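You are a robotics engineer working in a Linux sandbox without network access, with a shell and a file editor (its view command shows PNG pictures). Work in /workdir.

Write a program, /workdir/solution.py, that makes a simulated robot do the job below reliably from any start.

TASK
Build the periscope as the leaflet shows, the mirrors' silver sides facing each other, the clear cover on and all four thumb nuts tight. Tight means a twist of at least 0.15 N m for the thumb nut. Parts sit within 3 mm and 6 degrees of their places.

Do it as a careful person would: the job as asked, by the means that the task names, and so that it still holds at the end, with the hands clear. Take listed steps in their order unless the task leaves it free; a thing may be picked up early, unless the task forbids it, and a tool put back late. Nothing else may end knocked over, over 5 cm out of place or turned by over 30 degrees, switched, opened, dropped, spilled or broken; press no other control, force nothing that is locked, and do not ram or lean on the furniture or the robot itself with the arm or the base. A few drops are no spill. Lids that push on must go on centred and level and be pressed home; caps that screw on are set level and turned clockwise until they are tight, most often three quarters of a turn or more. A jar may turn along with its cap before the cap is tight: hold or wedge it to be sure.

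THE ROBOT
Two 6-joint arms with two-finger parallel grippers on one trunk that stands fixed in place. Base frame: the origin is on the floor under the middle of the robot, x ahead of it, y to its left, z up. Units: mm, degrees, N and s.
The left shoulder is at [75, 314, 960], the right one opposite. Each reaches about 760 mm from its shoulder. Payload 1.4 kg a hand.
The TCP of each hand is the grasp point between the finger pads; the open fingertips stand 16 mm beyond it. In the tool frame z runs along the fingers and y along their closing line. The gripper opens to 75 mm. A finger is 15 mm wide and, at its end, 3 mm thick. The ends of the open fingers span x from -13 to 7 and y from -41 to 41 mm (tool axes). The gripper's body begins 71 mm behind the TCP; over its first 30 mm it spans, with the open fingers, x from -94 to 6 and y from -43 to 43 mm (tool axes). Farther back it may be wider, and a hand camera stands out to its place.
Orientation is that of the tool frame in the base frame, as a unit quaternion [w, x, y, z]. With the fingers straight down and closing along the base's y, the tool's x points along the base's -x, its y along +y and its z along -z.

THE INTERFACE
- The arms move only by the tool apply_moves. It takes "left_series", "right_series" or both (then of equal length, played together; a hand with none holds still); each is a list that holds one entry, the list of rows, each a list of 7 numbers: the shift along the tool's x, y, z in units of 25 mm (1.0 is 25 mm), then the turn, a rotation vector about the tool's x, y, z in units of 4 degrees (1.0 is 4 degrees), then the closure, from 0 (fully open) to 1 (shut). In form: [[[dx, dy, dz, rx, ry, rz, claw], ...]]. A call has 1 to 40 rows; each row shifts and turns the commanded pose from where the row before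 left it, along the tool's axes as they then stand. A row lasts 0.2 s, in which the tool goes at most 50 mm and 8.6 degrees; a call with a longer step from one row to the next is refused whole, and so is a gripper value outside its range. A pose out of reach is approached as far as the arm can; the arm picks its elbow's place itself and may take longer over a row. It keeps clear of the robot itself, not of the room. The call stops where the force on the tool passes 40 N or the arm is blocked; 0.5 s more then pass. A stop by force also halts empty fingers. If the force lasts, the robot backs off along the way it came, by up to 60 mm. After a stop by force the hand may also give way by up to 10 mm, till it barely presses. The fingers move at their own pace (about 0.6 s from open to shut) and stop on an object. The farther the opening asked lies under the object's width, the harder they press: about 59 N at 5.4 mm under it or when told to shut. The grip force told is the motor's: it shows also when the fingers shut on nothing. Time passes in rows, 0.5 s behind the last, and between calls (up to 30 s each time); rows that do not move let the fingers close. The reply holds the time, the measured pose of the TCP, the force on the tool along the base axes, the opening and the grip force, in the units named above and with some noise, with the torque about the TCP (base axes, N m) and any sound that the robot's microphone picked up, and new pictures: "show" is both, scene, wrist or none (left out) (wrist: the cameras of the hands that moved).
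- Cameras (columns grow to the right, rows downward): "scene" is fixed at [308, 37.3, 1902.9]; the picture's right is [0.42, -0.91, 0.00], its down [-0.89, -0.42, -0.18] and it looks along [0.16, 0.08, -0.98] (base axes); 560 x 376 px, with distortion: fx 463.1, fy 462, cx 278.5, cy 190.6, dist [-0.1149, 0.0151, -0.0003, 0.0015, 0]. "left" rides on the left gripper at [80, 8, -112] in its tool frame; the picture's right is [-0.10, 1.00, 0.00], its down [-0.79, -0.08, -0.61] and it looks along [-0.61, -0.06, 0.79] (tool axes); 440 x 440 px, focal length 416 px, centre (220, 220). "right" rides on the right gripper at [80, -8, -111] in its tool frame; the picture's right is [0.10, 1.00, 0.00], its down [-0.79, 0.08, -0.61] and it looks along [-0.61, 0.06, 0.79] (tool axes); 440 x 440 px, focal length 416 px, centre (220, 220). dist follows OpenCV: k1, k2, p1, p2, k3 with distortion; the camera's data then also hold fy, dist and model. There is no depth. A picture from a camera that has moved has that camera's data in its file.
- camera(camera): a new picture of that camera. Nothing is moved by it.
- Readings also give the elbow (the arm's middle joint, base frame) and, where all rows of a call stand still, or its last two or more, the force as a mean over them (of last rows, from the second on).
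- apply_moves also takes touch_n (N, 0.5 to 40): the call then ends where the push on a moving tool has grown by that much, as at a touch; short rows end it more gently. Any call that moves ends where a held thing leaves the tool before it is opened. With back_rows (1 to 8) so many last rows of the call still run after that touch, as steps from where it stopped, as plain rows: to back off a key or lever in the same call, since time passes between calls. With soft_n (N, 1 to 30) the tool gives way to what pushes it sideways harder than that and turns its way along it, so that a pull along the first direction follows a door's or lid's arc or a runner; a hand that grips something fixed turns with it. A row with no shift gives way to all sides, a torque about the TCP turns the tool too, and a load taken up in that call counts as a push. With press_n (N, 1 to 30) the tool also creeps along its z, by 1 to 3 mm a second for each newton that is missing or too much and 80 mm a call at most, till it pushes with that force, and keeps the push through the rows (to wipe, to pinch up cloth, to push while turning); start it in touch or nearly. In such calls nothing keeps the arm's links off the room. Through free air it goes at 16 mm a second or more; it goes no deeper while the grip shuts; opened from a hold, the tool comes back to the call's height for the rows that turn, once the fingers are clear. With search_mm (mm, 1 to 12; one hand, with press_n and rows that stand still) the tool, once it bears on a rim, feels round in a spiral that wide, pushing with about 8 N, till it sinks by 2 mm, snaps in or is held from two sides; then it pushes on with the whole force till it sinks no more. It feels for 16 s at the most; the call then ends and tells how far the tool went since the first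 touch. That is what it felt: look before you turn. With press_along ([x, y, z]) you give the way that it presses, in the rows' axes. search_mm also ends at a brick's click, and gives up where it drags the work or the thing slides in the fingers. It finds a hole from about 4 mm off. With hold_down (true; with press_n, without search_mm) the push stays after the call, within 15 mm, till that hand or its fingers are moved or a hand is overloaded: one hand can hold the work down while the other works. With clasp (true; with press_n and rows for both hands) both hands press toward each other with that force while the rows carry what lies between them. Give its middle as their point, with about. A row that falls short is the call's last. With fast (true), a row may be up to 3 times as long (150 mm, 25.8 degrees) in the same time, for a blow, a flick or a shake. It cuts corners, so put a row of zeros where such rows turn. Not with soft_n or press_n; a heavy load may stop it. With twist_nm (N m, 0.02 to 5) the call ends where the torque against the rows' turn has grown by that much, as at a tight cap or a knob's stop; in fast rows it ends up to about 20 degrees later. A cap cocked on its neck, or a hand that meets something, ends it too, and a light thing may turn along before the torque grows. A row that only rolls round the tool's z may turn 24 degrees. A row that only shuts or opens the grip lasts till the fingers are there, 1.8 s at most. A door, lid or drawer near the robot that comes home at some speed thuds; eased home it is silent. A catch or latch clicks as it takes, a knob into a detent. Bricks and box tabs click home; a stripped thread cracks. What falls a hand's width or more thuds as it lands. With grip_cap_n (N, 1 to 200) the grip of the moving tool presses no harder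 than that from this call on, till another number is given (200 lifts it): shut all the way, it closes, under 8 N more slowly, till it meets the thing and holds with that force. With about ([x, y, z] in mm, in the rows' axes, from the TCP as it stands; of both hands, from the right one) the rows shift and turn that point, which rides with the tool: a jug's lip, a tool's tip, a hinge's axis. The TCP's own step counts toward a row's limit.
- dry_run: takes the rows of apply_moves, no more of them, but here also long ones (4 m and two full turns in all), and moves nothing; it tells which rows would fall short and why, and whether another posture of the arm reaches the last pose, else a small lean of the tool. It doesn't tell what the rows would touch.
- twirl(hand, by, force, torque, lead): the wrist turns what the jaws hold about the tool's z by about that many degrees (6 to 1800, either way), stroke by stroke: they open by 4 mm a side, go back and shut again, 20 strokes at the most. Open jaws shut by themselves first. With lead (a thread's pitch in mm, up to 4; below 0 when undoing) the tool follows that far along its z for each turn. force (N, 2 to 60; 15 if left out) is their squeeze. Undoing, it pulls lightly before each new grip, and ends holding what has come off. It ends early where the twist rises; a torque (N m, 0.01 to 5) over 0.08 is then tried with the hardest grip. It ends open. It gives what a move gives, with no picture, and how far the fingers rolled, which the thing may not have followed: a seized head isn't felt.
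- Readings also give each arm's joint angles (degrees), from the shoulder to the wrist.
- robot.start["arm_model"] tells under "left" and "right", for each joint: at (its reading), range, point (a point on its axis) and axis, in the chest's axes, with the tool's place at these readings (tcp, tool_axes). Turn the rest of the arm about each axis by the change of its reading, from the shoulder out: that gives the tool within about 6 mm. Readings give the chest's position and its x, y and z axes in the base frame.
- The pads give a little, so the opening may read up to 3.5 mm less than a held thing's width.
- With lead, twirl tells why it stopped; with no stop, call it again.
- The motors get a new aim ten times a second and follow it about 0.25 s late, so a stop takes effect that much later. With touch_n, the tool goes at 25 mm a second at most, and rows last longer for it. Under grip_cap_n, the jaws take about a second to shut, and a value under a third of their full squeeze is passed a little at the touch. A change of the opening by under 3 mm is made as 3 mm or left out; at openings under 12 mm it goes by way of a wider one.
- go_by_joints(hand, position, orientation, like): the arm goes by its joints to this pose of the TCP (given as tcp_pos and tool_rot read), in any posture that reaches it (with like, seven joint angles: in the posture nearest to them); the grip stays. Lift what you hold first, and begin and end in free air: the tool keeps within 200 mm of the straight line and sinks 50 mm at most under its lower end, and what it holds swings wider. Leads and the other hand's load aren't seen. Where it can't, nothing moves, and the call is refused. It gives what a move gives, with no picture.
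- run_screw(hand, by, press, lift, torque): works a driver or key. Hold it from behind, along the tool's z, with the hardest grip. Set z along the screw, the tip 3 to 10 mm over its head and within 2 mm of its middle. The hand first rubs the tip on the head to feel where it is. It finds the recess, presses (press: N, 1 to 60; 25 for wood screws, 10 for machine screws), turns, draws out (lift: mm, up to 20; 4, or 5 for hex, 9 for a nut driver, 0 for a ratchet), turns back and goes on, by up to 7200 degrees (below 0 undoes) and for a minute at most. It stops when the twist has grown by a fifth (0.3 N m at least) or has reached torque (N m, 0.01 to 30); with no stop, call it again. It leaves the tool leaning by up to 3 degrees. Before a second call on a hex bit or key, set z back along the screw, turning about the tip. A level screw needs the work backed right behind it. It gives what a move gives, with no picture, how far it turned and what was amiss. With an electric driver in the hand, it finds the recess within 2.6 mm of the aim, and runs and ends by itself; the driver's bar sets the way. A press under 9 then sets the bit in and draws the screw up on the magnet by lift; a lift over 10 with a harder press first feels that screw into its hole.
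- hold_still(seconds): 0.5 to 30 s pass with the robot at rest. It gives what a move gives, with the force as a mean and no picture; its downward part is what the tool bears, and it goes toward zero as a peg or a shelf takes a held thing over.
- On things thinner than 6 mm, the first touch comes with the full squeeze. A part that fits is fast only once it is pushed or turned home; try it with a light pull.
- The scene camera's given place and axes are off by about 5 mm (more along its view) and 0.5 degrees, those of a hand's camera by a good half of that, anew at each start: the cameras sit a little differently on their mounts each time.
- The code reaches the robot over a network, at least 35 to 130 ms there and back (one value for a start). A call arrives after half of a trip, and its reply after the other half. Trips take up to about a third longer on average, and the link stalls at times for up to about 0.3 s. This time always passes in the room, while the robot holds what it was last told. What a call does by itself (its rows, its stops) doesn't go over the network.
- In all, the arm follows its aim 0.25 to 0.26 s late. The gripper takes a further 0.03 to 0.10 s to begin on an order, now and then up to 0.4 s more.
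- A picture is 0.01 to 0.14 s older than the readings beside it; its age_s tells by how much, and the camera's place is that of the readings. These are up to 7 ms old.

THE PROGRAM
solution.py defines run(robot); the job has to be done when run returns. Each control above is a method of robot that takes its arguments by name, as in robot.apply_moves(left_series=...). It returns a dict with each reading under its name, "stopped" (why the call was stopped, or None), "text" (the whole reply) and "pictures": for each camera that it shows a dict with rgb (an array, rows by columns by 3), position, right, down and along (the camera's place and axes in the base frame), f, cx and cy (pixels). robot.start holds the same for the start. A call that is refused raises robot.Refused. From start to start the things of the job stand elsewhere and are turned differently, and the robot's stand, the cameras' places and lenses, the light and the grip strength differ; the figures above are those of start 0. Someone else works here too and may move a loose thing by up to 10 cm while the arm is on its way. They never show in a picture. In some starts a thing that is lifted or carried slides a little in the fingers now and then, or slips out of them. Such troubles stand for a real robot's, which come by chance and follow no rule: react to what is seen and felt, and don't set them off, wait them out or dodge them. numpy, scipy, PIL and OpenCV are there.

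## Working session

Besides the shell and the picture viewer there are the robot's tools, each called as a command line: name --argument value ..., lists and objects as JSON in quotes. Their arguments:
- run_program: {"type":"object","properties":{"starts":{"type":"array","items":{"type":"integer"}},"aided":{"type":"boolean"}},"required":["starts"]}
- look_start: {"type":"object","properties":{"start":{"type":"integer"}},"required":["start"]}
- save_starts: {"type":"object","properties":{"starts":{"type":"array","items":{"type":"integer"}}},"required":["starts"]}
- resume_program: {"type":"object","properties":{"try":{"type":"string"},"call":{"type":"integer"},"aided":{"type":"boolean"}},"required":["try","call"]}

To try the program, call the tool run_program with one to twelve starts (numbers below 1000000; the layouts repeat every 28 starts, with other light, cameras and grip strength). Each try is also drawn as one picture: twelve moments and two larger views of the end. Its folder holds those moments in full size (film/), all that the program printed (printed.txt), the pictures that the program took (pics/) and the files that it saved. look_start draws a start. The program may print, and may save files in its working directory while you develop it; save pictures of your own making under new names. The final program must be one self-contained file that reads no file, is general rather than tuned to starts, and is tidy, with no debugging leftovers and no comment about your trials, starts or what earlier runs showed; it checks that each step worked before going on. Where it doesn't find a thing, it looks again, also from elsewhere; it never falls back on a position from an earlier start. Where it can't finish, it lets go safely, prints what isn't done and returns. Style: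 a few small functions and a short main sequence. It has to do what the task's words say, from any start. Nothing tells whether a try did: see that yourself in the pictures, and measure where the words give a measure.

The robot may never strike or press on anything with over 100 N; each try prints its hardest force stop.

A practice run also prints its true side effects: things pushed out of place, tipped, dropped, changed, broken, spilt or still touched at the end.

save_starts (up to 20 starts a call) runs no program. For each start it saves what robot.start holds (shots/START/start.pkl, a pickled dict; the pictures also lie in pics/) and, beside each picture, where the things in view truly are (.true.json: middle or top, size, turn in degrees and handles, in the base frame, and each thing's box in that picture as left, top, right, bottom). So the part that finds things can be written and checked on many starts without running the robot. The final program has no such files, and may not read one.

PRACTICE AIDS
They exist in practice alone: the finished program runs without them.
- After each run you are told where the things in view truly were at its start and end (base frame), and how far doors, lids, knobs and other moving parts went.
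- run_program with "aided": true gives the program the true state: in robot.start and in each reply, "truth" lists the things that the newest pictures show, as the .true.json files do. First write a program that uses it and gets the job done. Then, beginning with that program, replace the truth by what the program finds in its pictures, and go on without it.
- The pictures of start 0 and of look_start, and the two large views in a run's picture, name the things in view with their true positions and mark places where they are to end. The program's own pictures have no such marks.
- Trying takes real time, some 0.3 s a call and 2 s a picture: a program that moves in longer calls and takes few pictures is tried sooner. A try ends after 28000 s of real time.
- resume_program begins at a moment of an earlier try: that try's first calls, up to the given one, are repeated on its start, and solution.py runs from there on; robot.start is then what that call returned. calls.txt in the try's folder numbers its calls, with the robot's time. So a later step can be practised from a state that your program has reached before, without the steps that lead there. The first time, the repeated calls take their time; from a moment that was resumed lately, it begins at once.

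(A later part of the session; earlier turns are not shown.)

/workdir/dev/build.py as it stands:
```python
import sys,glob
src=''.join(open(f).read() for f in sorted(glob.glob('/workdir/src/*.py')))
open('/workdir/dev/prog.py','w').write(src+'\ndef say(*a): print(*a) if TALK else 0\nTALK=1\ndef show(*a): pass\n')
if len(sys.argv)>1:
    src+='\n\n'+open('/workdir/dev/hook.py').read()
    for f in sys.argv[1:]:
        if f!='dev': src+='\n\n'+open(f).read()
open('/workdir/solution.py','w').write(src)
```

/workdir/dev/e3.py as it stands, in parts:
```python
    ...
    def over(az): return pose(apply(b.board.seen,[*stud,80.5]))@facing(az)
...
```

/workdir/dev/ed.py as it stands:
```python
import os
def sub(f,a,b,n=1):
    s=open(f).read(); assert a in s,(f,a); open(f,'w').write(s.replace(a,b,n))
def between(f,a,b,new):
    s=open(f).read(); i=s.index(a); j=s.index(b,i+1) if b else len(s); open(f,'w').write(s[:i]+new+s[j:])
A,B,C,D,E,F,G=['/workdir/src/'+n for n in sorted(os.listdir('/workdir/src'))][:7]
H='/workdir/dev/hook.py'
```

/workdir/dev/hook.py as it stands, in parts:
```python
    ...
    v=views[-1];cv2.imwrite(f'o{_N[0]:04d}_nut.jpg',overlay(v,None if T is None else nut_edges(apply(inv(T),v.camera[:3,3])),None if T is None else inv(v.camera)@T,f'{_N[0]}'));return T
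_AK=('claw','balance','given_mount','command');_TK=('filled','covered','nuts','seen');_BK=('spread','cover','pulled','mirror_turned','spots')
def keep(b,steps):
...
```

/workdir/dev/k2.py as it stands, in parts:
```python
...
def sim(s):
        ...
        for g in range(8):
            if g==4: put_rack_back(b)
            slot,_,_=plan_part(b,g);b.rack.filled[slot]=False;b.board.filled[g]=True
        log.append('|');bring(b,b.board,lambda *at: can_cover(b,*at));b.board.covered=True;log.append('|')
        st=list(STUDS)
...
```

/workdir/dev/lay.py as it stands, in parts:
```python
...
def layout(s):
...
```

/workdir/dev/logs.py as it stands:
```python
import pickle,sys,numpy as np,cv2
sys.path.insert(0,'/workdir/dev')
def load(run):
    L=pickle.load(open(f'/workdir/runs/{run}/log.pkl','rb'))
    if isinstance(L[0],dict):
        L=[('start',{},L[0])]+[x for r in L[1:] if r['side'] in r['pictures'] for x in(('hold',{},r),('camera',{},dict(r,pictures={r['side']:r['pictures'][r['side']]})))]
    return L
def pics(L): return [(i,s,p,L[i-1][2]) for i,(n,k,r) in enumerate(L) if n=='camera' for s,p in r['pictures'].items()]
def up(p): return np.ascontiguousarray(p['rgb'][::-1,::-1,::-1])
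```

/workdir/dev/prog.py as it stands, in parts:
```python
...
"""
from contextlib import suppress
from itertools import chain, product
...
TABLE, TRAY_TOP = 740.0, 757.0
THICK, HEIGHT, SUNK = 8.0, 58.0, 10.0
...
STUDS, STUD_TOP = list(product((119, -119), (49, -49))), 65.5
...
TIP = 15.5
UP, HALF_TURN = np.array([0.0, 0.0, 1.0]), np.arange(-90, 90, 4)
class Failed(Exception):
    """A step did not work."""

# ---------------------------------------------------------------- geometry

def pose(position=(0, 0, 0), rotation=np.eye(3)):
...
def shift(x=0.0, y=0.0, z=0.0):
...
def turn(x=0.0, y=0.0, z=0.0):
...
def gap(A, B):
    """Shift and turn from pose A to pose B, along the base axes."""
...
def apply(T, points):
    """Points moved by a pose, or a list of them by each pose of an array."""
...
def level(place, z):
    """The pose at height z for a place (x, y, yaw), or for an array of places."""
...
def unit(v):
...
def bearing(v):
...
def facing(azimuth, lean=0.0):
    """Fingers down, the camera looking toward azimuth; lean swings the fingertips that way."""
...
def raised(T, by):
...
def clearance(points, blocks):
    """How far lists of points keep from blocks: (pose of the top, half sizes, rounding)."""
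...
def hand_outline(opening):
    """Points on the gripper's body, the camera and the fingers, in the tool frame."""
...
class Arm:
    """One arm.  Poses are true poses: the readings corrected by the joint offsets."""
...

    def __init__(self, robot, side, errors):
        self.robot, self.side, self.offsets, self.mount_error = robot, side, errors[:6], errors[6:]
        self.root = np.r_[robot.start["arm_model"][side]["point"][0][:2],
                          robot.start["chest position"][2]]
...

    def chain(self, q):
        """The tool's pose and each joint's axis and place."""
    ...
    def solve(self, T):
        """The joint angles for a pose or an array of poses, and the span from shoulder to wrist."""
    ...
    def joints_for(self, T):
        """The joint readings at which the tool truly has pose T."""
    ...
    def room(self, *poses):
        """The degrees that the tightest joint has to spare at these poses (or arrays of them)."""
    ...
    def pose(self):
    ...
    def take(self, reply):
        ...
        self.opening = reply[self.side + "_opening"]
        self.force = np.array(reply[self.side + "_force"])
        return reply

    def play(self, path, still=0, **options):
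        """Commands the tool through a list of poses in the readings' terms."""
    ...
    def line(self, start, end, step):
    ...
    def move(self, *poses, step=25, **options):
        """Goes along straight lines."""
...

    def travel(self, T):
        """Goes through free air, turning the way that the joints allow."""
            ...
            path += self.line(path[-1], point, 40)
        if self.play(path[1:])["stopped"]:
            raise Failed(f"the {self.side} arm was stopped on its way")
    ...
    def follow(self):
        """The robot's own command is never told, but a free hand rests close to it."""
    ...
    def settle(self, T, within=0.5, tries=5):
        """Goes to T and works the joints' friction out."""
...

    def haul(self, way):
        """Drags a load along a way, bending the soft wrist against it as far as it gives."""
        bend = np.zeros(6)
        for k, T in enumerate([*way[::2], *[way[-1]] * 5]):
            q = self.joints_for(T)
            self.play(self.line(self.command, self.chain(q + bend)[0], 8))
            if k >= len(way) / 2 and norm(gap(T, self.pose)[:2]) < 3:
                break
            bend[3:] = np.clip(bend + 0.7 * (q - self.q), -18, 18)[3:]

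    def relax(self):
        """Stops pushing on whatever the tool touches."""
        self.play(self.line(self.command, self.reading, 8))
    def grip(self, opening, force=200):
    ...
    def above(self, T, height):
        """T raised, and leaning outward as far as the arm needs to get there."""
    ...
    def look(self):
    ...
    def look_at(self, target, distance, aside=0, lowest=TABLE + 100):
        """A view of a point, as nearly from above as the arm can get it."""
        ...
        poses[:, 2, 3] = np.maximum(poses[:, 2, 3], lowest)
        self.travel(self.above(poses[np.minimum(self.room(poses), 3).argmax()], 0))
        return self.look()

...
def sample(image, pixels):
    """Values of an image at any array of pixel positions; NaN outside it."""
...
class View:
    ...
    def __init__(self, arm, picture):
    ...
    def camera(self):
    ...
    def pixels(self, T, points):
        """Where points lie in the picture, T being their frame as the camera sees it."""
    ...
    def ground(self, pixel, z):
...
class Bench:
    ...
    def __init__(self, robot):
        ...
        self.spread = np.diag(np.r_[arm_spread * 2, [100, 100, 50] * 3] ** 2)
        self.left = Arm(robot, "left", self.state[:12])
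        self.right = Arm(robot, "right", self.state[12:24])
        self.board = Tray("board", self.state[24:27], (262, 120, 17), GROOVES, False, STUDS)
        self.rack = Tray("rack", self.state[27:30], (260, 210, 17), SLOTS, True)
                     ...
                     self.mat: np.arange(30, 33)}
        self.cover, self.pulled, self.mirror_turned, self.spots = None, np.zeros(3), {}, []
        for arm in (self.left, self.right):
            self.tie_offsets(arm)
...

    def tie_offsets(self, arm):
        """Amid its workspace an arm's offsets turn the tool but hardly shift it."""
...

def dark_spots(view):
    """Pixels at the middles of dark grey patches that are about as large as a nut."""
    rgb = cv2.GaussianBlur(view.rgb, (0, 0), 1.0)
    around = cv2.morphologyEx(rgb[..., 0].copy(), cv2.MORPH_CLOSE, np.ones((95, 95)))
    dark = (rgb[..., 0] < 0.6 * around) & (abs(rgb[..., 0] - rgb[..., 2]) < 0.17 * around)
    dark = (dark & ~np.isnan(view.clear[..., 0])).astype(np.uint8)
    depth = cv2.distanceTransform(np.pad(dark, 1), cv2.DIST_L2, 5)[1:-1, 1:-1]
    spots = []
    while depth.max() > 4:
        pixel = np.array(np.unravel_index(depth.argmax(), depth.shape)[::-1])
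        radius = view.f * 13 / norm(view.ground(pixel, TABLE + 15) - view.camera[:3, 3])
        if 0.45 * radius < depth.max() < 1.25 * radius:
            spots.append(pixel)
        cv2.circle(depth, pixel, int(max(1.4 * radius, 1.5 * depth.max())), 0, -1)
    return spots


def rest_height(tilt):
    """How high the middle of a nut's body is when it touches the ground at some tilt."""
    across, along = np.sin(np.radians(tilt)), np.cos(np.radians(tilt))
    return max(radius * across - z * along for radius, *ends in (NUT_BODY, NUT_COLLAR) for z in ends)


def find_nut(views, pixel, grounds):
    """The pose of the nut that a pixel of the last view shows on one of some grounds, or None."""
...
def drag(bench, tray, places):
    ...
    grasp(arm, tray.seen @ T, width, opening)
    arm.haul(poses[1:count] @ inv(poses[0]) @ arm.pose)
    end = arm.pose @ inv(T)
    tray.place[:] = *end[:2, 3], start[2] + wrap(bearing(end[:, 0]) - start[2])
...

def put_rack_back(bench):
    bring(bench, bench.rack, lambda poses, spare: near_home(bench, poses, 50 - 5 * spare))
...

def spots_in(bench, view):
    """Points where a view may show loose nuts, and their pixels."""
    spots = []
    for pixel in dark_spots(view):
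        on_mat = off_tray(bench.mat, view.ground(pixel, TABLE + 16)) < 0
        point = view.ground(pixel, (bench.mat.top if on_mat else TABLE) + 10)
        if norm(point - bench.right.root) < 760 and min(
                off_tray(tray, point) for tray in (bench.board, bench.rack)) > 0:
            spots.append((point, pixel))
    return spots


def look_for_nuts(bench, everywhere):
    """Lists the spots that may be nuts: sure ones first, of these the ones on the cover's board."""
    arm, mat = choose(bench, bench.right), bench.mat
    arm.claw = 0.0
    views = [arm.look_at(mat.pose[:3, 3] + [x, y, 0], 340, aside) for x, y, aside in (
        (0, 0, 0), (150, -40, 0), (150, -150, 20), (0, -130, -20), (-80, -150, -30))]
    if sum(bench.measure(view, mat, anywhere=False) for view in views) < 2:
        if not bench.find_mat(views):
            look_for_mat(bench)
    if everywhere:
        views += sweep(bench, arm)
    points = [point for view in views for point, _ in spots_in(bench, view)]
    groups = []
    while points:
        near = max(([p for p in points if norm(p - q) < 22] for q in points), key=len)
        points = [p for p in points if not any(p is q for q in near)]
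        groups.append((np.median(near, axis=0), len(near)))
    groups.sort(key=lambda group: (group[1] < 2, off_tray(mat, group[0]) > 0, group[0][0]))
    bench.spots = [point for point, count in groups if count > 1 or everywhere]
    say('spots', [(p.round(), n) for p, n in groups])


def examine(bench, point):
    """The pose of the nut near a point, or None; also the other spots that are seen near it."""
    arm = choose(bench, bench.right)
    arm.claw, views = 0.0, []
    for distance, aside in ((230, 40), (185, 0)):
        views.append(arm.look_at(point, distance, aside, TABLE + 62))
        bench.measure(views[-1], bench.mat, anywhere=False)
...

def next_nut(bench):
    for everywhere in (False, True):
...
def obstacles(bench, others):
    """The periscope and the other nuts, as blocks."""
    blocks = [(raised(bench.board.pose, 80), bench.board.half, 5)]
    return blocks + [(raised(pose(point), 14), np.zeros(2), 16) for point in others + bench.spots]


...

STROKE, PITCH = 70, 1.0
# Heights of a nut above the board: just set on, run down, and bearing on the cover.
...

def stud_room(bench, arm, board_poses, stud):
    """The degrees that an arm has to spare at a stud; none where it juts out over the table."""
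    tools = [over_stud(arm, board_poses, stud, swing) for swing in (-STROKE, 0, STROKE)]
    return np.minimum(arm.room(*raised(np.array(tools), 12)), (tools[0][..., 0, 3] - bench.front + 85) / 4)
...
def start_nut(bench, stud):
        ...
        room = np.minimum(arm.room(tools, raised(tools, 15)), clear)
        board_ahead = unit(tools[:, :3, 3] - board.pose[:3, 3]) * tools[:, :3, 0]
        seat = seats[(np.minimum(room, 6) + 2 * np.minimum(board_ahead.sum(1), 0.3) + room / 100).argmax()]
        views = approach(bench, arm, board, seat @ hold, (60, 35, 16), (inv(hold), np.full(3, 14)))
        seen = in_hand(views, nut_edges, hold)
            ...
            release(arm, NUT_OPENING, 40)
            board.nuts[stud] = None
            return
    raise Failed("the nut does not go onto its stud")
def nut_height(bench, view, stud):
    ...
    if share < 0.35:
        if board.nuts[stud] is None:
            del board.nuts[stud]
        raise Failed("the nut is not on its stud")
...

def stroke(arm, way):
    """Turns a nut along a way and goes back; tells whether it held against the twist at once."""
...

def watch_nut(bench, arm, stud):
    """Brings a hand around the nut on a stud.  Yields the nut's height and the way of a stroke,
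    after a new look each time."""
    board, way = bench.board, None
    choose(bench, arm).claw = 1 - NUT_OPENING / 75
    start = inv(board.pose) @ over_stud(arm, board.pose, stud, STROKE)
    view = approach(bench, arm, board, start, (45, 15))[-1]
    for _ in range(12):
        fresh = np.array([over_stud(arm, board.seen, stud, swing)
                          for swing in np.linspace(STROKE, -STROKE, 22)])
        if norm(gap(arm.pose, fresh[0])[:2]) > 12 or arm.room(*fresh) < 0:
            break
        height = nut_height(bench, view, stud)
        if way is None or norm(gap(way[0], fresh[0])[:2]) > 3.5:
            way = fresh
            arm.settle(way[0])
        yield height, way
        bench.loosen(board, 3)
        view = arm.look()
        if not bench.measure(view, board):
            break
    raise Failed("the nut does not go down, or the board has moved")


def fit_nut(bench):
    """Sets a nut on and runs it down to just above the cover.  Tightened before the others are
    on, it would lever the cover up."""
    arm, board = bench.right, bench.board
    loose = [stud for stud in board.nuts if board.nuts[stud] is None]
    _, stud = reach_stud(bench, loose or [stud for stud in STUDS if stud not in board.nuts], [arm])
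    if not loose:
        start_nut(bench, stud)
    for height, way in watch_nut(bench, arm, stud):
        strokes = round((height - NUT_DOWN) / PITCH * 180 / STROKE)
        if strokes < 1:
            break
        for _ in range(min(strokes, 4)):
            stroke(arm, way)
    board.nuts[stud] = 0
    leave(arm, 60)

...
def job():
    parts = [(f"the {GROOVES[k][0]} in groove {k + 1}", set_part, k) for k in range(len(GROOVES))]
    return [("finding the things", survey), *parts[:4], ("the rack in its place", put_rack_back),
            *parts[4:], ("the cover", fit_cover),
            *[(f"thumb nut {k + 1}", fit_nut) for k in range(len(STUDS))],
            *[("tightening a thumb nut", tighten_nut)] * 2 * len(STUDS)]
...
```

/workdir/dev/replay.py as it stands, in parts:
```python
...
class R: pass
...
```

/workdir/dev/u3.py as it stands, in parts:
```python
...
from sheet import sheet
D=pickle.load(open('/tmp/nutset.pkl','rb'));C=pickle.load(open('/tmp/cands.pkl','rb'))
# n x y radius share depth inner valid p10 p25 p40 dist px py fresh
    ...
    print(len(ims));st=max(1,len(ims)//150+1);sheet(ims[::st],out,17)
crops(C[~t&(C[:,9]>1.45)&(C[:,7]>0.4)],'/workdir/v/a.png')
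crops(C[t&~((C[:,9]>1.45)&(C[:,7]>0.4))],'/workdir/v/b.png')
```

```bash
cd /workdir; cp -r src /tmp/src_017; cat > /tmp/ed1.py <<'E'
import sys;sys.path.insert(0,'/workdir/dev')
from ed import *
# ---- arm
sub(A,'''    def __init__(self, robot, side, errors):
        self.robot, self.side, self.offsets, self.mount_error = robot, side, errors[:6], errors[6:]
''','''    def __init__(self, robot, side, errors, obstacles):
        self.robot, self.side, self.obstacles = robot, side, obstacles
        self.offsets, self.mount_error = errors[:6], errors[6:]
''')
sub(A,'''        self.force = np.array(reply[self.side + "_force"])
''','''        self.force = np.array(reply[self.side + "_force"])
        self.torque = reply[self.side + "_wrist_torque"][2]
''')
between(A,'    def travel(self, T):','        if self.play(path[1:])["stopped"]:','''    def over(self, way):
        """The poses of a way, raised to the lowest level at which the hand clears all obstacles."""
        heights = way[:, 2, 3]
        for lowest in min(heights[0], heights[-1]) + np.arange(0, 200, 10):
            poses = [self.above(T, by) if by > 0 else T for T, by in zip(way, lowest - heights)]
            if clearance(apply(np.array(poses), hand_outline(75)), self.obstacles()).min() > 18:
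                break
        return poses

    def travel(self, T):
        """Goes through free air, turning the way that the joints allow."""
        self.follow()
        start, end = self.solve(self.command)[0], self.joints_for(T)
        joints = np.linspace(start, end, int(abs(end - start).max() / 6) + 2)
        way, path = np.array([self.chain(q)[0] for q in joints]), [self.command]
        for point in [*self.over(way), way[-1]]:
            if norm(gap(path[-1], point)) > 0.1 or len(path) == 1:
                path += self.line(path[-1], point, 40)
''')
between(A,'    def haul(self, way):','    def relax(self):','''    def haul(self, way):
        """Drags a load along a way, bending the soft wrist against it as far as it gives."""
        bend, onward = np.zeros(6), gap(self.pose, way[-1])
        for k, T in enumerate([*way[::2], *[way[-1]] * 5]):
            q = self.joints_for(T)
            stopped = self.play(self.line(self.command, self.chain(q + bend)[0], 8))["stopped"]
            miss = gap(way[-1], self.pose)
            if stopped or k >= len(way) / 2 and (norm(miss[:2]) < 3 or miss @ onward > 0):
                break
            bend[3:] = np.clip(bend + 0.7 * (q - self.q), -18, 18)[3:]

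''')
sub(A,'''        self.travel(self.above(poses[np.minimum(self.room(poses), 3).argmax()], 0))
''','''        T = self.above(poses[np.minimum(self.room(poses), 3).argmax()], 0)
        self.travel(self.over(T[None])[0])
''')
sub(B,'''        self.left = Arm(robot, "left", self.state[:12])
        self.right = Arm(robot, "right", self.state[12:24])
''','''        self.left = Arm(robot, "left", self.state[:12], self.obstacles)
        self.right = Arm(robot, "right", self.state[12:24], self.obstacles)
''')
sub(B,'''        self.cover, self.pulled, self.mirror_turned, self.spots = None, np.zeros(3), {}, []
''','''        self.cover, self.pulled, self.mirror_turned = None, np.zeros(3), {}
        self.spots, self.tightened = [], dict.fromkeys(STUDS, 0)
''')
sub(B,'''    def tie_offsets(self, arm):''','''    def obstacles(self):
        """The board and the rack with all that may stand on them, as blocks."""
        return [(raised(tray.pose, 82), tray.half, 3)
                for tray in (self.board, self.rack) if tray.seen is not None]

    def tie_offsets(self, arm):''')
# ---- spots
between(C,'def dark_spots(view):','def rest_height','''def dark_spots(view):
    """Pixels at the middles of dark grey patches that are as large as a nut and stand out."""
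    red, _, blue = np.moveaxis(cv2.GaussianBlur(view.rgb, (0, 0), 1.0), -1, 0)
    around = cv2.morphologyEx(red.copy(), cv2.MORPH_CLOSE, np.ones((95, 95)))
    shade = red / around + 0 * view.clear[..., 0]
    circle, spots = np.array([turn(z=angle)[:2, 0] for angle in range(0, 360, 12)]), []
    for limit in (0.6, 0.48, 0.38, 0.3):
        dark = np.uint8((shade < limit) & (abs(red - blue) < 0.17 * around))
        depth = cv2.distanceTransform(np.pad(dark, 1), cv2.DIST_L2, 5)[1:-1, 1:-1]
        while depth.max() > 4:
            pixel = np.array(np.unravel_index(depth.argmax(), depth.shape)[::-1])
            radius = view.f * 13 / norm(view.ground(pixel, TABLE + 15) - view.camera[:3, 3])
            if 0.5 * radius < depth.max() < 1.25 * radius and all(
                    norm(pixel - other) > 1.3 * radius for other in spots):
                inside = np.nanmedian(sample(shade, pixel + 0.45 * radius * circle))
                outside = sample(shade, pixel + 1.7 * radius * circle)
                lighter, alike = (outside > 1.5 * inside).sum(), (outside < 1.5 * inside).sum()
                if inside < 0.43 and lighter > max(2.5 * alike, 10):
                    spots.append(pixel)
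            cv2.circle(depth, pixel, int(max(1.4 * radius, 1.5 * depth.max())), 0, -1)
    return spots


''')
# ---- dragging
sub(D,'''    arm.haul(poses[1:count] @ inv(poses[0]) @ arm.pose)
''','''    play = 5 * (width == THICK) * unit(gap(poses[0], poses[count - 1])[:3])
    arm.haul(shift(*play) @ poses[1:count] @ inv(poses[0]) @ arm.pose)
''')
between(E,'def put_rack_back(bench):','# ------','''def push_rack(bench, way):
    """Pushes the empty rack some way, with the backs of the shut fingers against its edge."""
    arm, rack, along = bench.left, bench.rack, unit(way)
    edge = 1 / max(abs(along @ rack.pose[:3, :2]) / rack.half[:2])
    point = rack.pose[:3, 3] - along * (edge + 5) - UP * (rack.half[2] / 2)
    tools = [pose(point) @ turn(z=bearing(along)) @ turn(y=-8) @ facing(side) @ shift(z=-TIP)
             for side in (90, -90)]
    T = max(tools, key=lambda T: arm.room(T, shift(*way) @ T))
    start, before = shift(*-12 * along) @ T, rack.place.copy()
    if arm.room(start, shift(*way) @ T) < 0:
        raise Failed("the rack is out of reach")
    arm.claw = 1.0
    arm.travel(arm.above(start, 115))
    arm.move(raised(start, 15))
    arm.settle(start, 2, 2)
    arm.haul([shift(*along * far) @ T for far in np.linspace(0, norm(way), int(norm(way) / 8) + 2)])
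    rack.place[:2] += gap(T, arm.pose)[:2]
    bench.loosen(rack, 8)
    arm.relax()
    arm.move(shift(*-8 * along) @ arm.pose)
    leave(arm, 120)
    arm.claw = 0.0
    try:
        find_tray(bench, arm, rack)
    finally:
        bench.pulled += rack.place - before


def put_rack_back(bench):
    for _ in range(4):
        if norm(bench.pulled[:2]) < 25:
            return
        find_tray(bench, choose(bench, bench.left), bench.rack)
        push_rack(bench, np.r_[-bench.pulled[:2] + 8 * unit(bench.pulled[:2]), 0])
    raise Failed("the rack does not go back")


''')
sub(G,'''    return [("finding the things", survey), *parts[:4], ("the rack in its place", put_rack_back),
            *parts[4:], ("the cover", fit_cover),
''','''    return [("finding the things", survey), *parts, ("the rack in its place", put_rack_back),
            ("the cover", fit_cover),
''')
# ---- nuts
between(F,'def spots_in(bench, view):','def next_nut(bench):','''def spots_in(bench, view):
    """Points on the table where a view may show loose nuts, and their pixels."""
    spots = []
    for pixel in dark_spots(view):
        on_mat = off_tray(bench.mat, view.ground(pixel, TABLE + 16)) < 0
        point = view.ground(pixel, (bench.mat.top if on_mat else TABLE) + 10)
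        aside = min(off_tray(bench.board, point), off_tray(bench.rack, point),
                    off_tray(bench.board, view.ground(pixel, TRAY_TOP + NUT_HOME)) - 8)
        if aside > 0 and point[0] > bench.front - 80 and norm(point - bench.right.root) < 760:
            spots.append((point, pixel))
    return spots


def look_for_nuts(bench, everywhere):
    """Lists the spots that may be nuts: sure ones first, of these the ones on the cover's board."""
    arm, mat = choose(bench, bench.right), bench.mat
    arm.claw = 0.0
    views = [arm.look_at(mat.pose[:3, 3] + [x, y, 0], 395, aside) for x, y, aside in (
        (-80, -60, 0), (-40, -110, 0), (40, -175, 25), (120, -60, -30), (80, 20, 0))]
    if sum(bench.measure(view, mat, anywhere=False) for view in views) < 2:
        if not bench.find_mat(views):
            look_for_mat(bench)
    if everywhere:
        views += sweep(bench, arm)
    points = [point for view in views for point, _ in spots_in(bench, view)]
    groups = []
    while points:
        near = max(([p for p in points if norm(p - q) < 20] for q in points), key=len)
        points = [p for p in points if not any(p is q for q in near)]
        groups.append((np.median(near, axis=0), len(near)))
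    groups.sort(key=lambda group: (group[1] < 2, off_tray(mat, group[0]) > 0, group[0][0]))
    bench.spots = [point for point, _ in groups]
    say('spots', [(*p[:2].round().tolist(), n) for p, n in groups])


def examine(bench, point):
    """The pose of the nut near a point, or None; also the other spots that are seen near it.
    The hand goes low only when a look from higher up has shown a nut."""
    arm = choose(bench, bench.right)
    arm.claw, views = 0.0, []
    for distance, aside, height in ((240, 40, 110), (185, 0, 62)):
        views.append(arm.look_at(point, distance, aside, TABLE + height))
        bench.measure(views[-1], bench.mat, anywhere=False)
        spots = sorted(spots_in(bench, views[-1]), key=lambda spot: norm(spot[0] - point))
        if not spots or norm(spots[0][0] - point) > 35:
            return None, []
        point, pixel = spots[0]
        beyond = off_tray(bench.mat, point)
        nut = find_nut(views, pixel, [bench.mat.top] * int(beyond < 12) + [TABLE] * int(beyond > -12))
        if nut is None:
            break
    return nut, [other for other, _ in spots[1:]]


''')
sub(F,'''    blocks = [(raised(bench.board.pose, 80), bench.board.half, 5)]
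    return blocks + [(raised(pose(point), 14), np.zeros(2), 16) for point in others + bench.spots]
''','''    return bench.obstacles() + [(raised(pose(point), 14), np.zeros(2), 16)
                                for point in others + bench.spots]
''')
between(F,'STROKE, PITCH = 70','def stud_room','''# A stroke turns a nut between two swings of the hand; so many leave it just above the cover.
SWINGS, RUN_DOWN = np.linspace(70, -70, 43), 12
# Heights of a nut above the board: just set on, and bearing on the cover.
NUT_LOOSE, NUT_HOME = 71.0, 65.5
# The wrist's torque: the most that a free nut shows, and what one shows that bears over 0.15 N m.
FREE_TWIST, TIGHT_TWIST = 0.13, 0.21


def over_stud(arm, board_poses, stud, swing):
    """The hand's pose for turning a nut, swung from the arm's own direction."""
    point = apply(board_poses @ shift(*stud), [UP * (NUT_HOME + 12)])[..., 0, :]
    azimuth = bearing(np.moveaxis(point - arm.root, -1, 0)) + swing
    places = np.stack([point[..., 0], point[..., 1], azimuth], -1)
    return level(places, point[..., 2]) @ facing(0) @ shift(x=1.5)


def board_ahead(board, tools):
    """How squarely the camera faces the board from these poses, up to what is enough to see it."""
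    return np.minimum((unit(tools[:, :3, 3] - board.pose[:3, 3]) * tools[:, :3, 0]).sum(1), 0.4)


''')
sub(F,'for swing in (-STROKE, 0, STROKE)]','for swing in SWINGS[::21]]')
sub(F,'''        board_ahead = unit(tools[:, :3, 3] - board.pose[:3, 3]) * tools[:, :3, 0]
        seat = seats[(np.minimum(room, 6) + 2 * np.minimum(board_ahead.sum(1), 0.3) + room / 100).argmax()]
''','''        seat = seats[(np.minimum(room, 6) + 2 * board_ahead(board, tools) + room / 100).argmax()]
''')
sub(F,'            board.nuts[stud] = None\n            return','            board.nuts[stud] = 0\n            return')
sub(F,'        if board.nuts[stud] is None:\n','        if not board.nuts[stud]:\n')
between(F,'def stroke(arm, way):',None,'''def watch_nut(bench, arm, stud):
    """Brings a hand around the nut on a stud.  Yields the nut's height and the way of a stroke,
    after a new look each time."""
    def strokes(board_pose):
        return np.array([over_stud(arm, board_pose, stud, swing) for swing in SWINGS])

    board, way = bench.board, None
    choose(bench, arm).claw = 1 - NUT_OPENING / 75
    lookout = board_ahead(board, strokes(board.pose)).argmax()
    view = approach(bench, arm, board, inv(board.pose) @ strokes(board.pose)[lookout], (45, 15))[-1]
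    for _ in range(12):
        fresh = strokes(board.seen)
        if norm(gap(arm.pose, fresh[lookout])[:2]) > 12 or arm.room(*fresh) < 0:
            break
        height = nut_height(bench, view, stud)
        if way is None or norm(gap(way[0], fresh[0])[:2]) > 3.5:
            way = fresh
            swing(arm, way, 0)
            arm.settle(way[0])
        yield height, way
        bench.loosen(board, 3)
        swing(arm, way, lookout)
        view = arm.look()
        if not bench.measure(view, board):
            break
    raise Failed("the nut does not go down, or the board has moved")


def swing(arm, way, to):
    """Turns the hand along a stroke's way, to one of its poses."""
    at = np.argmin([norm(gap(T, arm.pose)[3:]) for T in way])
    if at != to:
        arm.move(*way[np.linspace(at, to, (abs(to - at) + 3) // 2).round().astype(int)[1:]])


@contextmanager
def nut_held(arm, way):
    """Grips a nut at the start of a stroke, so lightly that the pads slip before anything else
    gives.  Yields the stroke's way, which presses a little on the nut."""
    swing(arm, way, 0)
    if not 2 * NUT_BODY[0] - 3.5 < arm.grip(0, 25) < 2 * NUT_BODY[0] + 1.5:
        raise Failed("the grip missed the nut")
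    yield raised(way, -2.5)
    arm.grip(36)


def fit_nut(bench):
    """Sets a nut on and runs it down to just above the cover.  Tightened before the others are
    on, it would lever the cover up."""
    arm, strokes = bench.right, bench.board.nuts
    loose = [stud for stud in strokes if strokes[stud] < RUN_DOWN]
    _, stud = reach_stud(bench, loose or [stud for stud in STUDS if stud not in strokes], [arm])
    if not loose:
        start_nut(bench, stud)
    for _, way in watch_nut(bench, arm, stud):
        for _ in range(4):
            with nut_held(arm, way) as pressed:
                arm.move(*pressed[::2])
                say('stroke', arm.torque)
                strokes[stud] = RUN_DOWN if arm.torque > TIGHT_TWIST else strokes[stud] + 1
            if strokes[stud] == RUN_DOWN:
                return leave(arm, 60)


def wind(arm, way):
    """One stroke, in short steps where the nut resists; tells whether it kept resisting."""
    k, step, strain = 0, 1, 0.0
    with nut_held(arm, way) as pressed:
        while k < len(way) - 1 and strain < 0.25:
            arm.move(*pressed[k + 1:k + 1 + step][::-2][::-1])
            k, step = k + step, 6 if arm.torque < FREE_TWIST else 1
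            strain += max(arm.torque - TIGHT_TWIST, 0)
            say('wind', k, arm.torque)
    return strain >= 0.25


def tighten_nut(bench):
    """Each nut is tightened twice, as its neighbour's tightening may ease it."""
    times = bench.tightened
    arm, stud = reach_stud(bench, [(x, y) for x, y in STUDS if times[x, y] <= min(times[x, -y], 1)],
                           (bench.left, bench.right))
    for height, way in watch_nut(bench, arm, stud):
        if wind(arm, way) and height < NUT_LOOSE - 1.5:
            break
    times[stud] += 1
    bench.loosen(bench.board, 8)
    leave(arm, 60)
''')
sub(A,'from contextlib import suppress','from contextlib import contextmanager, suppress')
sub(H,"_BK=('spread','cover','pulled','mirror_turned','spots')","_BK=('spread','cover','pulled','mirror_turned','spots','tightened')")
sub('/workdir/dev/k2.py',"            if g==4: put_rack_back(b)\n","")
sub('/workdir/dev/k2.py',"        log.append('|');bring(b,b.board,lambda *at: can_cover","        b.rack.place-=b.pulled;b.pulled*=0\n        log.append('|');bring(b,b.board,lambda *at: can_cover")
E
python /tmp/ed1.py && python dev/build.py dev && cd dev && (python k2.py $(seq 0 13) > /tmp/k2a.out & python k2.py $(seq 14 27) > /tmp/k2b.out; wait); cat /tmp/k2a.out /tmp/k2b.out | cut -c1-220
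```

```text
0 bl(-80,-40,18)L0 rl(-30,0,0)L0 rl(-50,0,-6)L0 | | bl(-20,-40,-150)L0 bl(-30,-10,-120)L0 | l1 r2 bl(0,0,-48)L0 l0 l0 r3 r3 l1 r2 [-0.  0. -0.] [ 428.   67. -283.] 11s
1 bl(-100,10,-36)L10 rl(-30,0,0)L0 | | bl(-40,-10,162)L0 bl(-20,-40,-150)L0 | l2 r1 l3 l2 l3 r0 r1 r0 [-0.  0.  0.] [392.  36. -80.] 5s
2 br(-130,30,-42)L30 rl(-30,0,0)L0 | | bl(-80,-30,-126)L0 | l2 r1 l3 l2 l3 r0 r1 r0 [-0.  0.  0.] [387.  52. -81.] 5s
3 br(-130,90,-72)L0 | | bl(-30,-60,-36)L10 | r1 r2 r3 r2 r3 r0 r1 r0 [0. 0. 0.] [343. -94. -19.] 4s
4 bl(-150,110,84)L20 | | bl(-10,-50,-24)L10 | r2 r1 r0 r1 r0 r3 r2 r3 [0. 0. 0.] [344. -65. 149.] 3s
5 br(-120,50,-66)L20 rl(-30,0,-6)L0 rl(-50,0,12)L0 | | bl(0,-60,-126)L10 bl(0,20,156)L10 bl(0,0,18)L10 | l3 r1 r0 r1 r0 l2 l3 l2 [-0.  0.  0.] [434.  -4. -91.] 8s
6 br(-120,50,-54)L10 rl(-30,0,6)L0 | | br(-40,-60,66)L10 br(30,0,-156)L0 | r1 l2 r3 l2 r3 r0 r1 r0 [-0.  0.  0.] [407. -49. -70.] 6s
7 bl(-80,10,-42)L10 | | bl(-40,-30,-120)L0 | r2 l1 r0 l1 r0 r3 r2 r3 [0. 0. 0.] [ 383.  -10. -246.] 3s
8 br(-90,30,-54)L20 rl(-30,0,0)L0 rl(-50,0,6)L0 | | bl(-20,-60,-114)L10 bl(0,20,162)L10 bl(0,0,6)L0 | r3 l0 r2 r3 r2 l1 l0 l1 [-0.  0.  0.] [427.  12.  83.] 7s
9 br(-150,30,-24)L20 rl(-30,0,0)L0 rl(-50,0,6)L0 | | bl(-10,-40,-126)L10 bl(0,10,168)L0 bl(0,0,6)L0 | l0 r3 r2 r3 r2 l1 l0 l1 [-0.  0.  0.] [430.  11.  86.] 8s
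10 bl(-140,100,24)L30 rl(-30,0,0)L0 rl(-50,0,0)L0 | | bl(-20,-30,-114)L10 bl(0,0,162)L0 bl(0,0,12)L0 | l1 r3 l0 l1 l0 r2 r3 r2 [-0.  0.  0.] [422.  15.  88.] 8s
11 bl(-90,10,48)L10 rl(-30,0,0)L0 rl(-50,0,-6)L0 | | bl(40,-40,24)L10 bl(0,-60,126)L10 bl(0,-20,18)L20 | r0 r1 r0 r1 br(-60,80,72)L20 l3 l2 l3 l2 [-0.  0. -0.] [429.  80. 254.] 11s
12 bl(-40,40,-24)L0 | | bl(-80,-40,30)L0 bl(20,60,114)L0 | l0 r3 l1 l0 l1 r2 r3 r2 [0. 0. 0.] [379.  83.  48.] 3s
13 bl(-70,40,-24)L10 rl(-30,0,0)L0 | | bl(-60,-60,-156)L0 bl(20,50,144)L0 | l3 r0 r1 r0 r1 l2 l3 l2 [-0.  0.  0.] [ 412.   69. -112.] 5s
14 bl(-140,110,30)L30 rl(-30,0,0)L0 rl(-50,0,-6)L0 | | bl(-10,-70,-114)L10 bl(0,50,162)L10 bl(0,0,6)L0 | l0 r3 r2 r3 r2 l1 l0 l1 [-0.  0. -0.] [433.  25.  84.] 8s
15 bl(-60,40,-12)L0 rl(-30,0,0)L0 | | bl(-30,-20,162)L0 bl(-30,-40,-150)L0 | l2 r1 r0 r1 r0 l3 l2 l3 [-0.  0.  0.] [391.  29. -78.] 5s
16 bl(-140,0,12)L20 rl(-30,0,0)L0 rl(-50,0,-6)L0 | | bl(-10,-60,-108)L10 bl(0,30,156)L10 bl(0,0,12)L0 | r3 l0 r2 r3 r2 l1 l0 l1 [-0.  0. -0.] [428.   7.  85.] 8s
17 bl(-60,20,36)L0 rl(-30,0,-6)L0 | | bl(-40,-50,-84)L0 bl(20,10,150)L0 | l0 r3 r2 r3 r2 l1 l0 l1 [-0.  0. -0.] [409.  56.  69.] 5s
18 bl(-50,10,30)L0 rl(-30,0,-6)L0 | | bl(-50,-100,-84)L0 bl(20,50,144)L0 | l0 r3 r2 r3 r2 l1 l0 l1 [-0.  0. -0.] [412.  67.  68.] 5s
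19 br(-140,40,-6)L20 rl(-30,0,0)L0 rl(-50,0,6)L0 | | bl(-10,-70,-120)L10 bl(0,30,156)L10 bl(0,0,12)L10 | r3 l0 r2 r3 r2 l1 l0 l1 [-0.  0.  0.] [430.   3.  86.] 8s
20 bl(-50,20,-18)L0 rl(-30,0,0)L0 | | bl(-60,-40,-162)L0 bl(10,0,150)L0 | l3 r0 l2 l3 l2 r1 r0 r1 [-0.  0.  0.] [ 401.   39. -110.] 5s
21 bl(-160,100,90)L30 | | bl(-20,-60,-54)L0 | r2 l1 r3 r2 r3 r0 l1 r0 [0. 0. 0.] [370. -25. 120.] 4s
22 bl(-150,20,0)L20 rl(-30,0,0)L0 rl(-50,0,6)L0 | | bl(-20,-50,-114)L10 bl(0,0,162)L10 bl(0,0,12)L0 | r3 l0 l1 l0 l1 r2 r3 r2 [-0.  0.  0.] [427.   5.  88.] 9s
23 bl(-50,30,-6)L0 rl(-30,0,0)L0 | | bl(-30,-10,150)L0 bl(-30,-10,-150)L0 | l2 r1 r0 r1 r0 l3 l2 l3 [-0.  0.  0.] [384.  58. -81.] 5s
24 bl(-70,50,-42)L10 rl(-30,0,0)L0 | | bl(-30,-10,162)L0 bl(-30,-40,-150)L0 | l2 r1 l3 l2 l3 r0 r1 r0 [-0.  0.  0.] [391.  37. -79.] 5s
25 bl(-50,20,-18)L0 rl(-30,0,0)L0 | | bl(-30,-10,150)L0 bl(-30,-10,-150)L0 | l2 r1 r0 r1 r0 l3 l2 l3 [-0.  0.  0.] [382.  59. -81.] 5s
26 br(-50,0,24)L20 bl(-40,20,-42)L20 bl(-10,0,-6)L20 bl(-10,10,-6)L20 bl(-20,40,-18)L20 rl(-30,0,0)L0 rl(-50,0,6)L0 | | bl(0,-60,-90)L10 br(0,-10,-174)L0 bl(0,0,-6)L10 | r2 l1 l0 l1 l0 r3 r2 r3 [-0.  0.  0.] [ 433.  -25.
27 bl(-150,-10,18)L20 rl(-30,0,0)L0 rl(-50,0,6)L0 | | bl(-20,-60,-114)L10 bl(0,0,162)L10 bl(0,0,12)L10 | r3 l0 r2 r3 r2 l1 l0 l1 [-0.  0.  0.] [430.  -3.  87.] 9s
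```

```bash
cd /workdir; python - <<'E'
import sys;sys.path.insert(0,'/workdir/dev')
from ed import *
sub(E,"if norm(bench.pulled[:2]) < 25:","if norm(bench.pulled[:2]) < 38:")
E
python dev/build.py dev; cat > dev/u5.py <<'E'
import sys,pickle;sys.path.insert(0,'/workdir/dev')
from replay import *
from sheet import sheet
import warnings;warnings.simplefilter('error')
D=pickle.load(open('/tmp/nutset.pkl','rb'))
r=R();r.start=pickle.load(open('/workdir/shots/0/start.pkl','rb'));b=Bench(r)
fp=[];fn=[];tp=0
def crop(v,px,txt):
    im=np.pad(np.uint8(v.rgb),((60,60),(60,60),(0,0)));x,y=int(px[0])+60,int(px[1])+60
    k=im[y-55:y+55,x-55:x+55][::-1,::-1,::-1].copy();cv2.putText(k,txt,(2,106),0,.42,(0,255,255),1);return k
for d in D:
    v=Still(d['t']);b.state[24:]=d['trays'];b.pulled=b.rack.place-d['home']
    S=spots_in(b,v)
    for p,px in S:
        if min(norm(p[:2]-np.array(q[:2])) for q in d['nuts'])>25 and (d['fresh'] or off_tray(b.mat,p)>0): fp.append(crop(v,px,'%d,%d'%tuple(p[:2])))
    if d['fresh']:
        for q in d['nuts']:
            px=v.pixels(inv(v.camera),np.array(q,float));rad=v.f*13/norm(np.array(q)-v.camera[:3,3])
            c=px+rad*np.array([[1,0],[0,1],[-1,0],[0,-1],[0,0]])
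            if np.isnan(sample(v.clear,c)).any(): continue
            if any(norm(p[:2]-q[:2])<20 for p,_ in S): tp+=1
            else: fn.append(crop(v,px,d['run'][-2:]+' %d'%d['i']))
print(tp,len(fn),len(fp));sheet(fp[:136],'/workdir/v/a.png',17);sheet(fn[:68],'/workdir/v/b.png',17)
E
python dev/u5.py
```

```text
257 30 99Exception ignored in: <_io.FileIO name='/tmp/nutset.pkl' mode='rb' closefd=True>
Traceback (most recent call last):
  File "/workdir/dev/u5.py", line 5, in <module>
    D=pickle.load(open('/tmp/nutset.pkl','rb'))
ResourceWarning: unclosed file <_io.BufferedReader name='/tmp/nutset.pkl'>
Exception ignored in: <_io.FileIO name='/workdir/shots/0/start.pkl' mode='rb' closefd=True>
Traceback (most recent call last):
  File "/workdir/dev/u5.py", line 6, in <module>
    r=R();r.start=pickle.load(open('/workdir/shots/0/start.pkl','rb'));b=Bench(r)
ResourceWarning: unclosed file <_io.BufferedReader name='/workdir/shots/0/start.pkl'>
```

View /workdir/v/a.png

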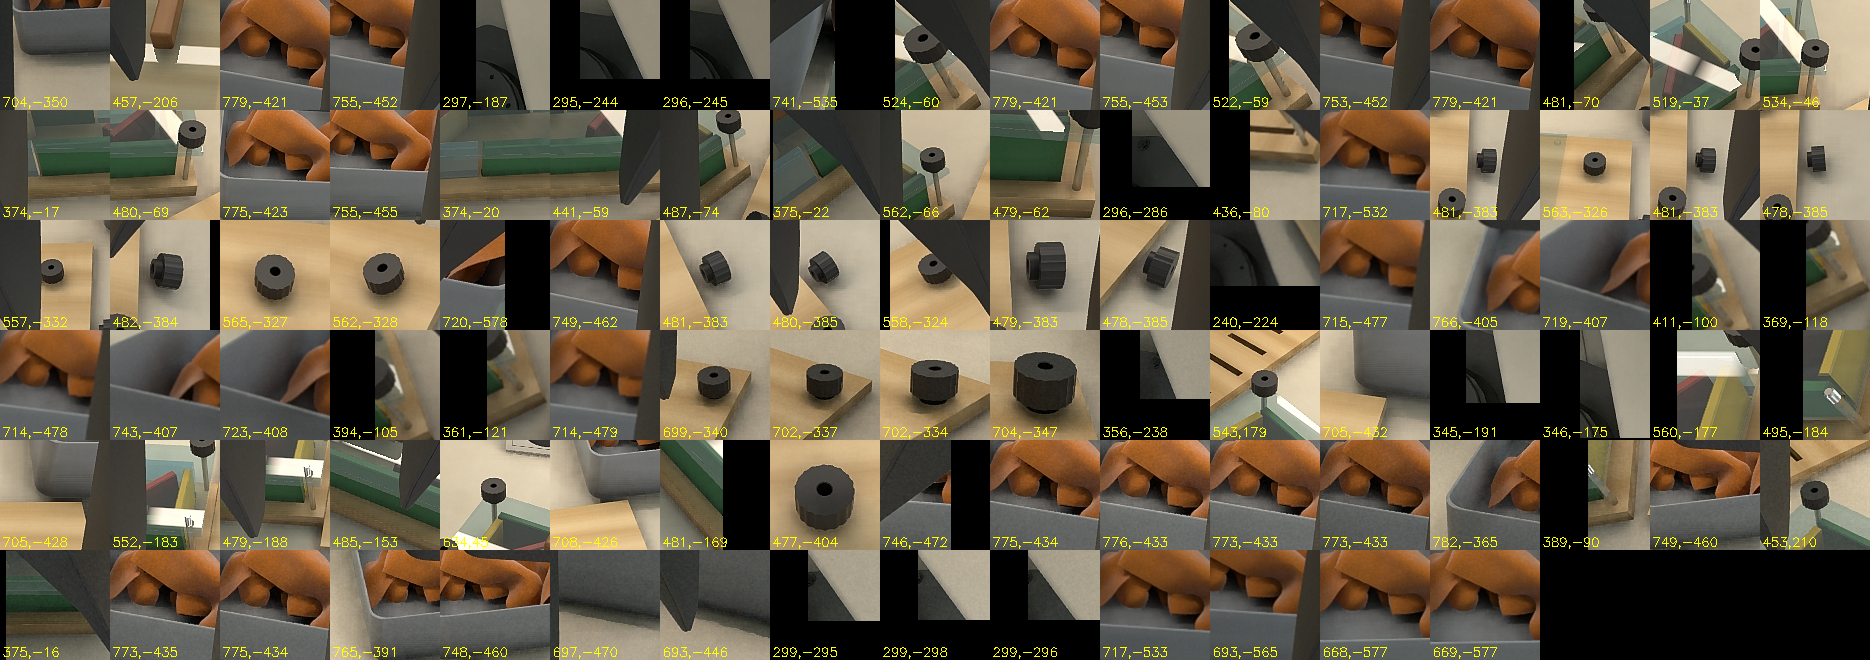

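View /workdir/v/b.png

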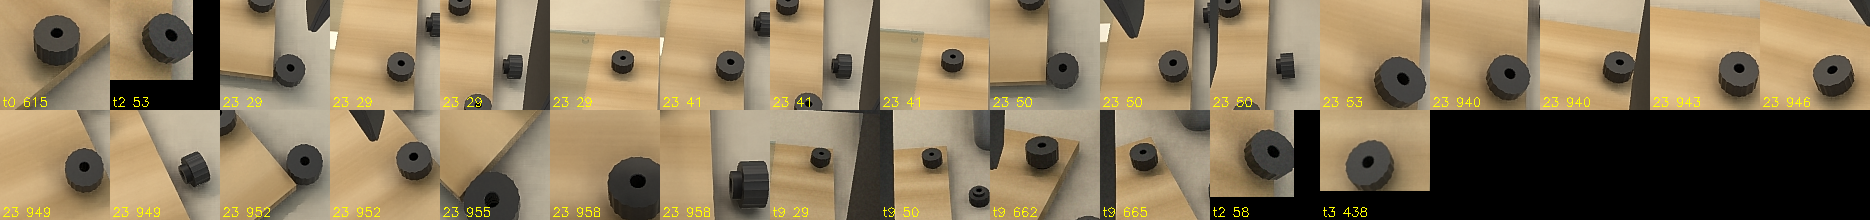

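```bash
cd /workdir; cat > dev/u6.py <<'E'
import sys,pickle,glob;sys.path.insert(0,'/workdir/dev')
from replay import *
D=pickle.load(open('/tmp/nutset.pkl','rb'))
for d in D:
    if (d['run'][-2:],d['i']) in (('t0',615),('t2',53),('t2',58),('t3',438)):
        v=Still(d['t'])
        red, _, blue = np.moveaxis(cv2.GaussianBlur(v.rgb, (0, 0), 1.0), -1, 0)
        around = cv2.morphologyEx(red.copy(), cv2.MORPH_CLOSE, np.ones((95, 95)));shade=red/around+0*v.clear[...,0]
        circle=np.array([turn(z=angle)[:2, 0] for angle in range(0, 360, 12)])
        for q in d['nuts']:
            px=v.pixels(inv(v.camera),np.array(q,float));rad=v.f*13/norm(np.array(q)-v.camera[:3,3])
            if not(0<px.min() and px.max()<440): continue
            i=np.nanmedian(sample(shade,px+.45*rad*circle));print(d['run'],d['i'],px,rad,i,np.sort(sample(shade,px+1.7*rad*circle)/i)[::3],[s for s in dark_spots(v)])
for r in('016_start23','016_start9'):
    for f in sorted(glob.glob(f'/workdir/runs/{r}/state*'))[::3]: print(f[-20:],pickle.load(open(f,'rb'))['state'][[12,13,14,15,16,17,30,31,32]])
print(lay.get(lay.layout(23),'cover board')[0]['centre'],lay.get(lay.layout(9),'cover board')[0]['centre'])
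E
python dev/u6.py 2>&1 | grep -v Warn
```

```text
  i=np.nanmedian(sample(shade,px+.45*rad*circle));print(d['run'],d['i'],px,rad,i,np.sort(sample(shade,px+1.7*rad*circle)/i)[::3],[s for s in dark_spots(v)])
016_start0 615 [226.44 166.84] 23.659297414898337 0.22963832 [2.2  2.82 3.31 3.51 3.91 3.97 4.03 4.09 4.11 4.22] [array([314,  36]), array([171, 257])]
016_start0 615 [ 71.47 285.84] 15.817355643444461 nan [nan nan nan nan nan nan nan nan nan nan] [array([314,  36]), array([171, 257])]
016_start0 615 [321.99  23.19] 25.743196633652722 0.35358945 [0.93 0.97 1.57 2.28 2.58 2.7  2.82  nan  nan  nan] [array([314,  36]), array([171, 257])]
016_start0 615 [169.24 248.39] 19.74997722516512 0.20578746 [4.1  4.21 4.27 4.29 4.32 4.38 4.47 4.49 4.53 4.73] [array([314,  36]), array([171, 257])]
016_start2 53 [28.79 25.54] 18.312249550504916 0.35363016 [1.06 1.11 1.13 1.63 2.46 2.56 2.67  nan  nan  nan] []
017_start2 58 [29.11 32.74] 18.2446709343159 0.39428905 [0.94 1.   1.06 1.97 2.06 2.18 2.25 2.29 2.39  nan] []
017_start3 438 [348.45  26.08] 18.785929075576956 0.40162003 [1.77 2.   2.14 2.21 2.23 2.29 2.35 2.42  nan  nan] [array([336, 120]), array([189, 270])]
017_start3 438 [331.9  121.08] 17.278008930191515 0.41624707 [1.33 1.42 1.67 1.92 2.2  2.21 2.23 2.24 2.28 2.29] [array([336, 120]), array([189, 270])]
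art23/state_0053.pkl [  -2.34    0.24   -1.56    2.76   -1.41   -2.62  494.01 -257.83   -2.38]
art23/state_0593.pkl [  -2.76    0.19   -1.47    2.74   -1.49   -3.14  493.67 -259.41   -2.34]
art23/state_0767.pkl [  -2.86    0.19   -1.45    2.74   -1.5    -3.24  493.63 -259.87   -2.35]
art23/state_0894.pkl [  -2.85    0.19   -1.45    2.74   -1.5    -3.24  493.62 -259.78   -2.34]
art23/state_1258.pkl [  -2.91   -0.23   -0.67    2.3    -1.55   -2.97  490.94 -260.4    -2.47]
tart9/state_0053.pkl [   1.04   -2.31    1.67   -4.51    0.81   -3.35  549.71 -240.19  -87.49]
tart9/state_0330.pkl [   1.07   -2.17    1.34   -4.37    0.87   -3.43  550.78 -240.44  -87.4 ]
tart9/state_0478.pkl [   1.01   -2.16    1.32   -4.36    0.86   -3.46  550.82 -240.82  -87.43]
tart9/state_0606.pkl [   1.02   -2.17    1.34   -4.37    0.86   -3.47  550.71 -240.65  -87.41]
[500.0, -242.0, 746.0] [576.0, -271.0, 746.0]
```

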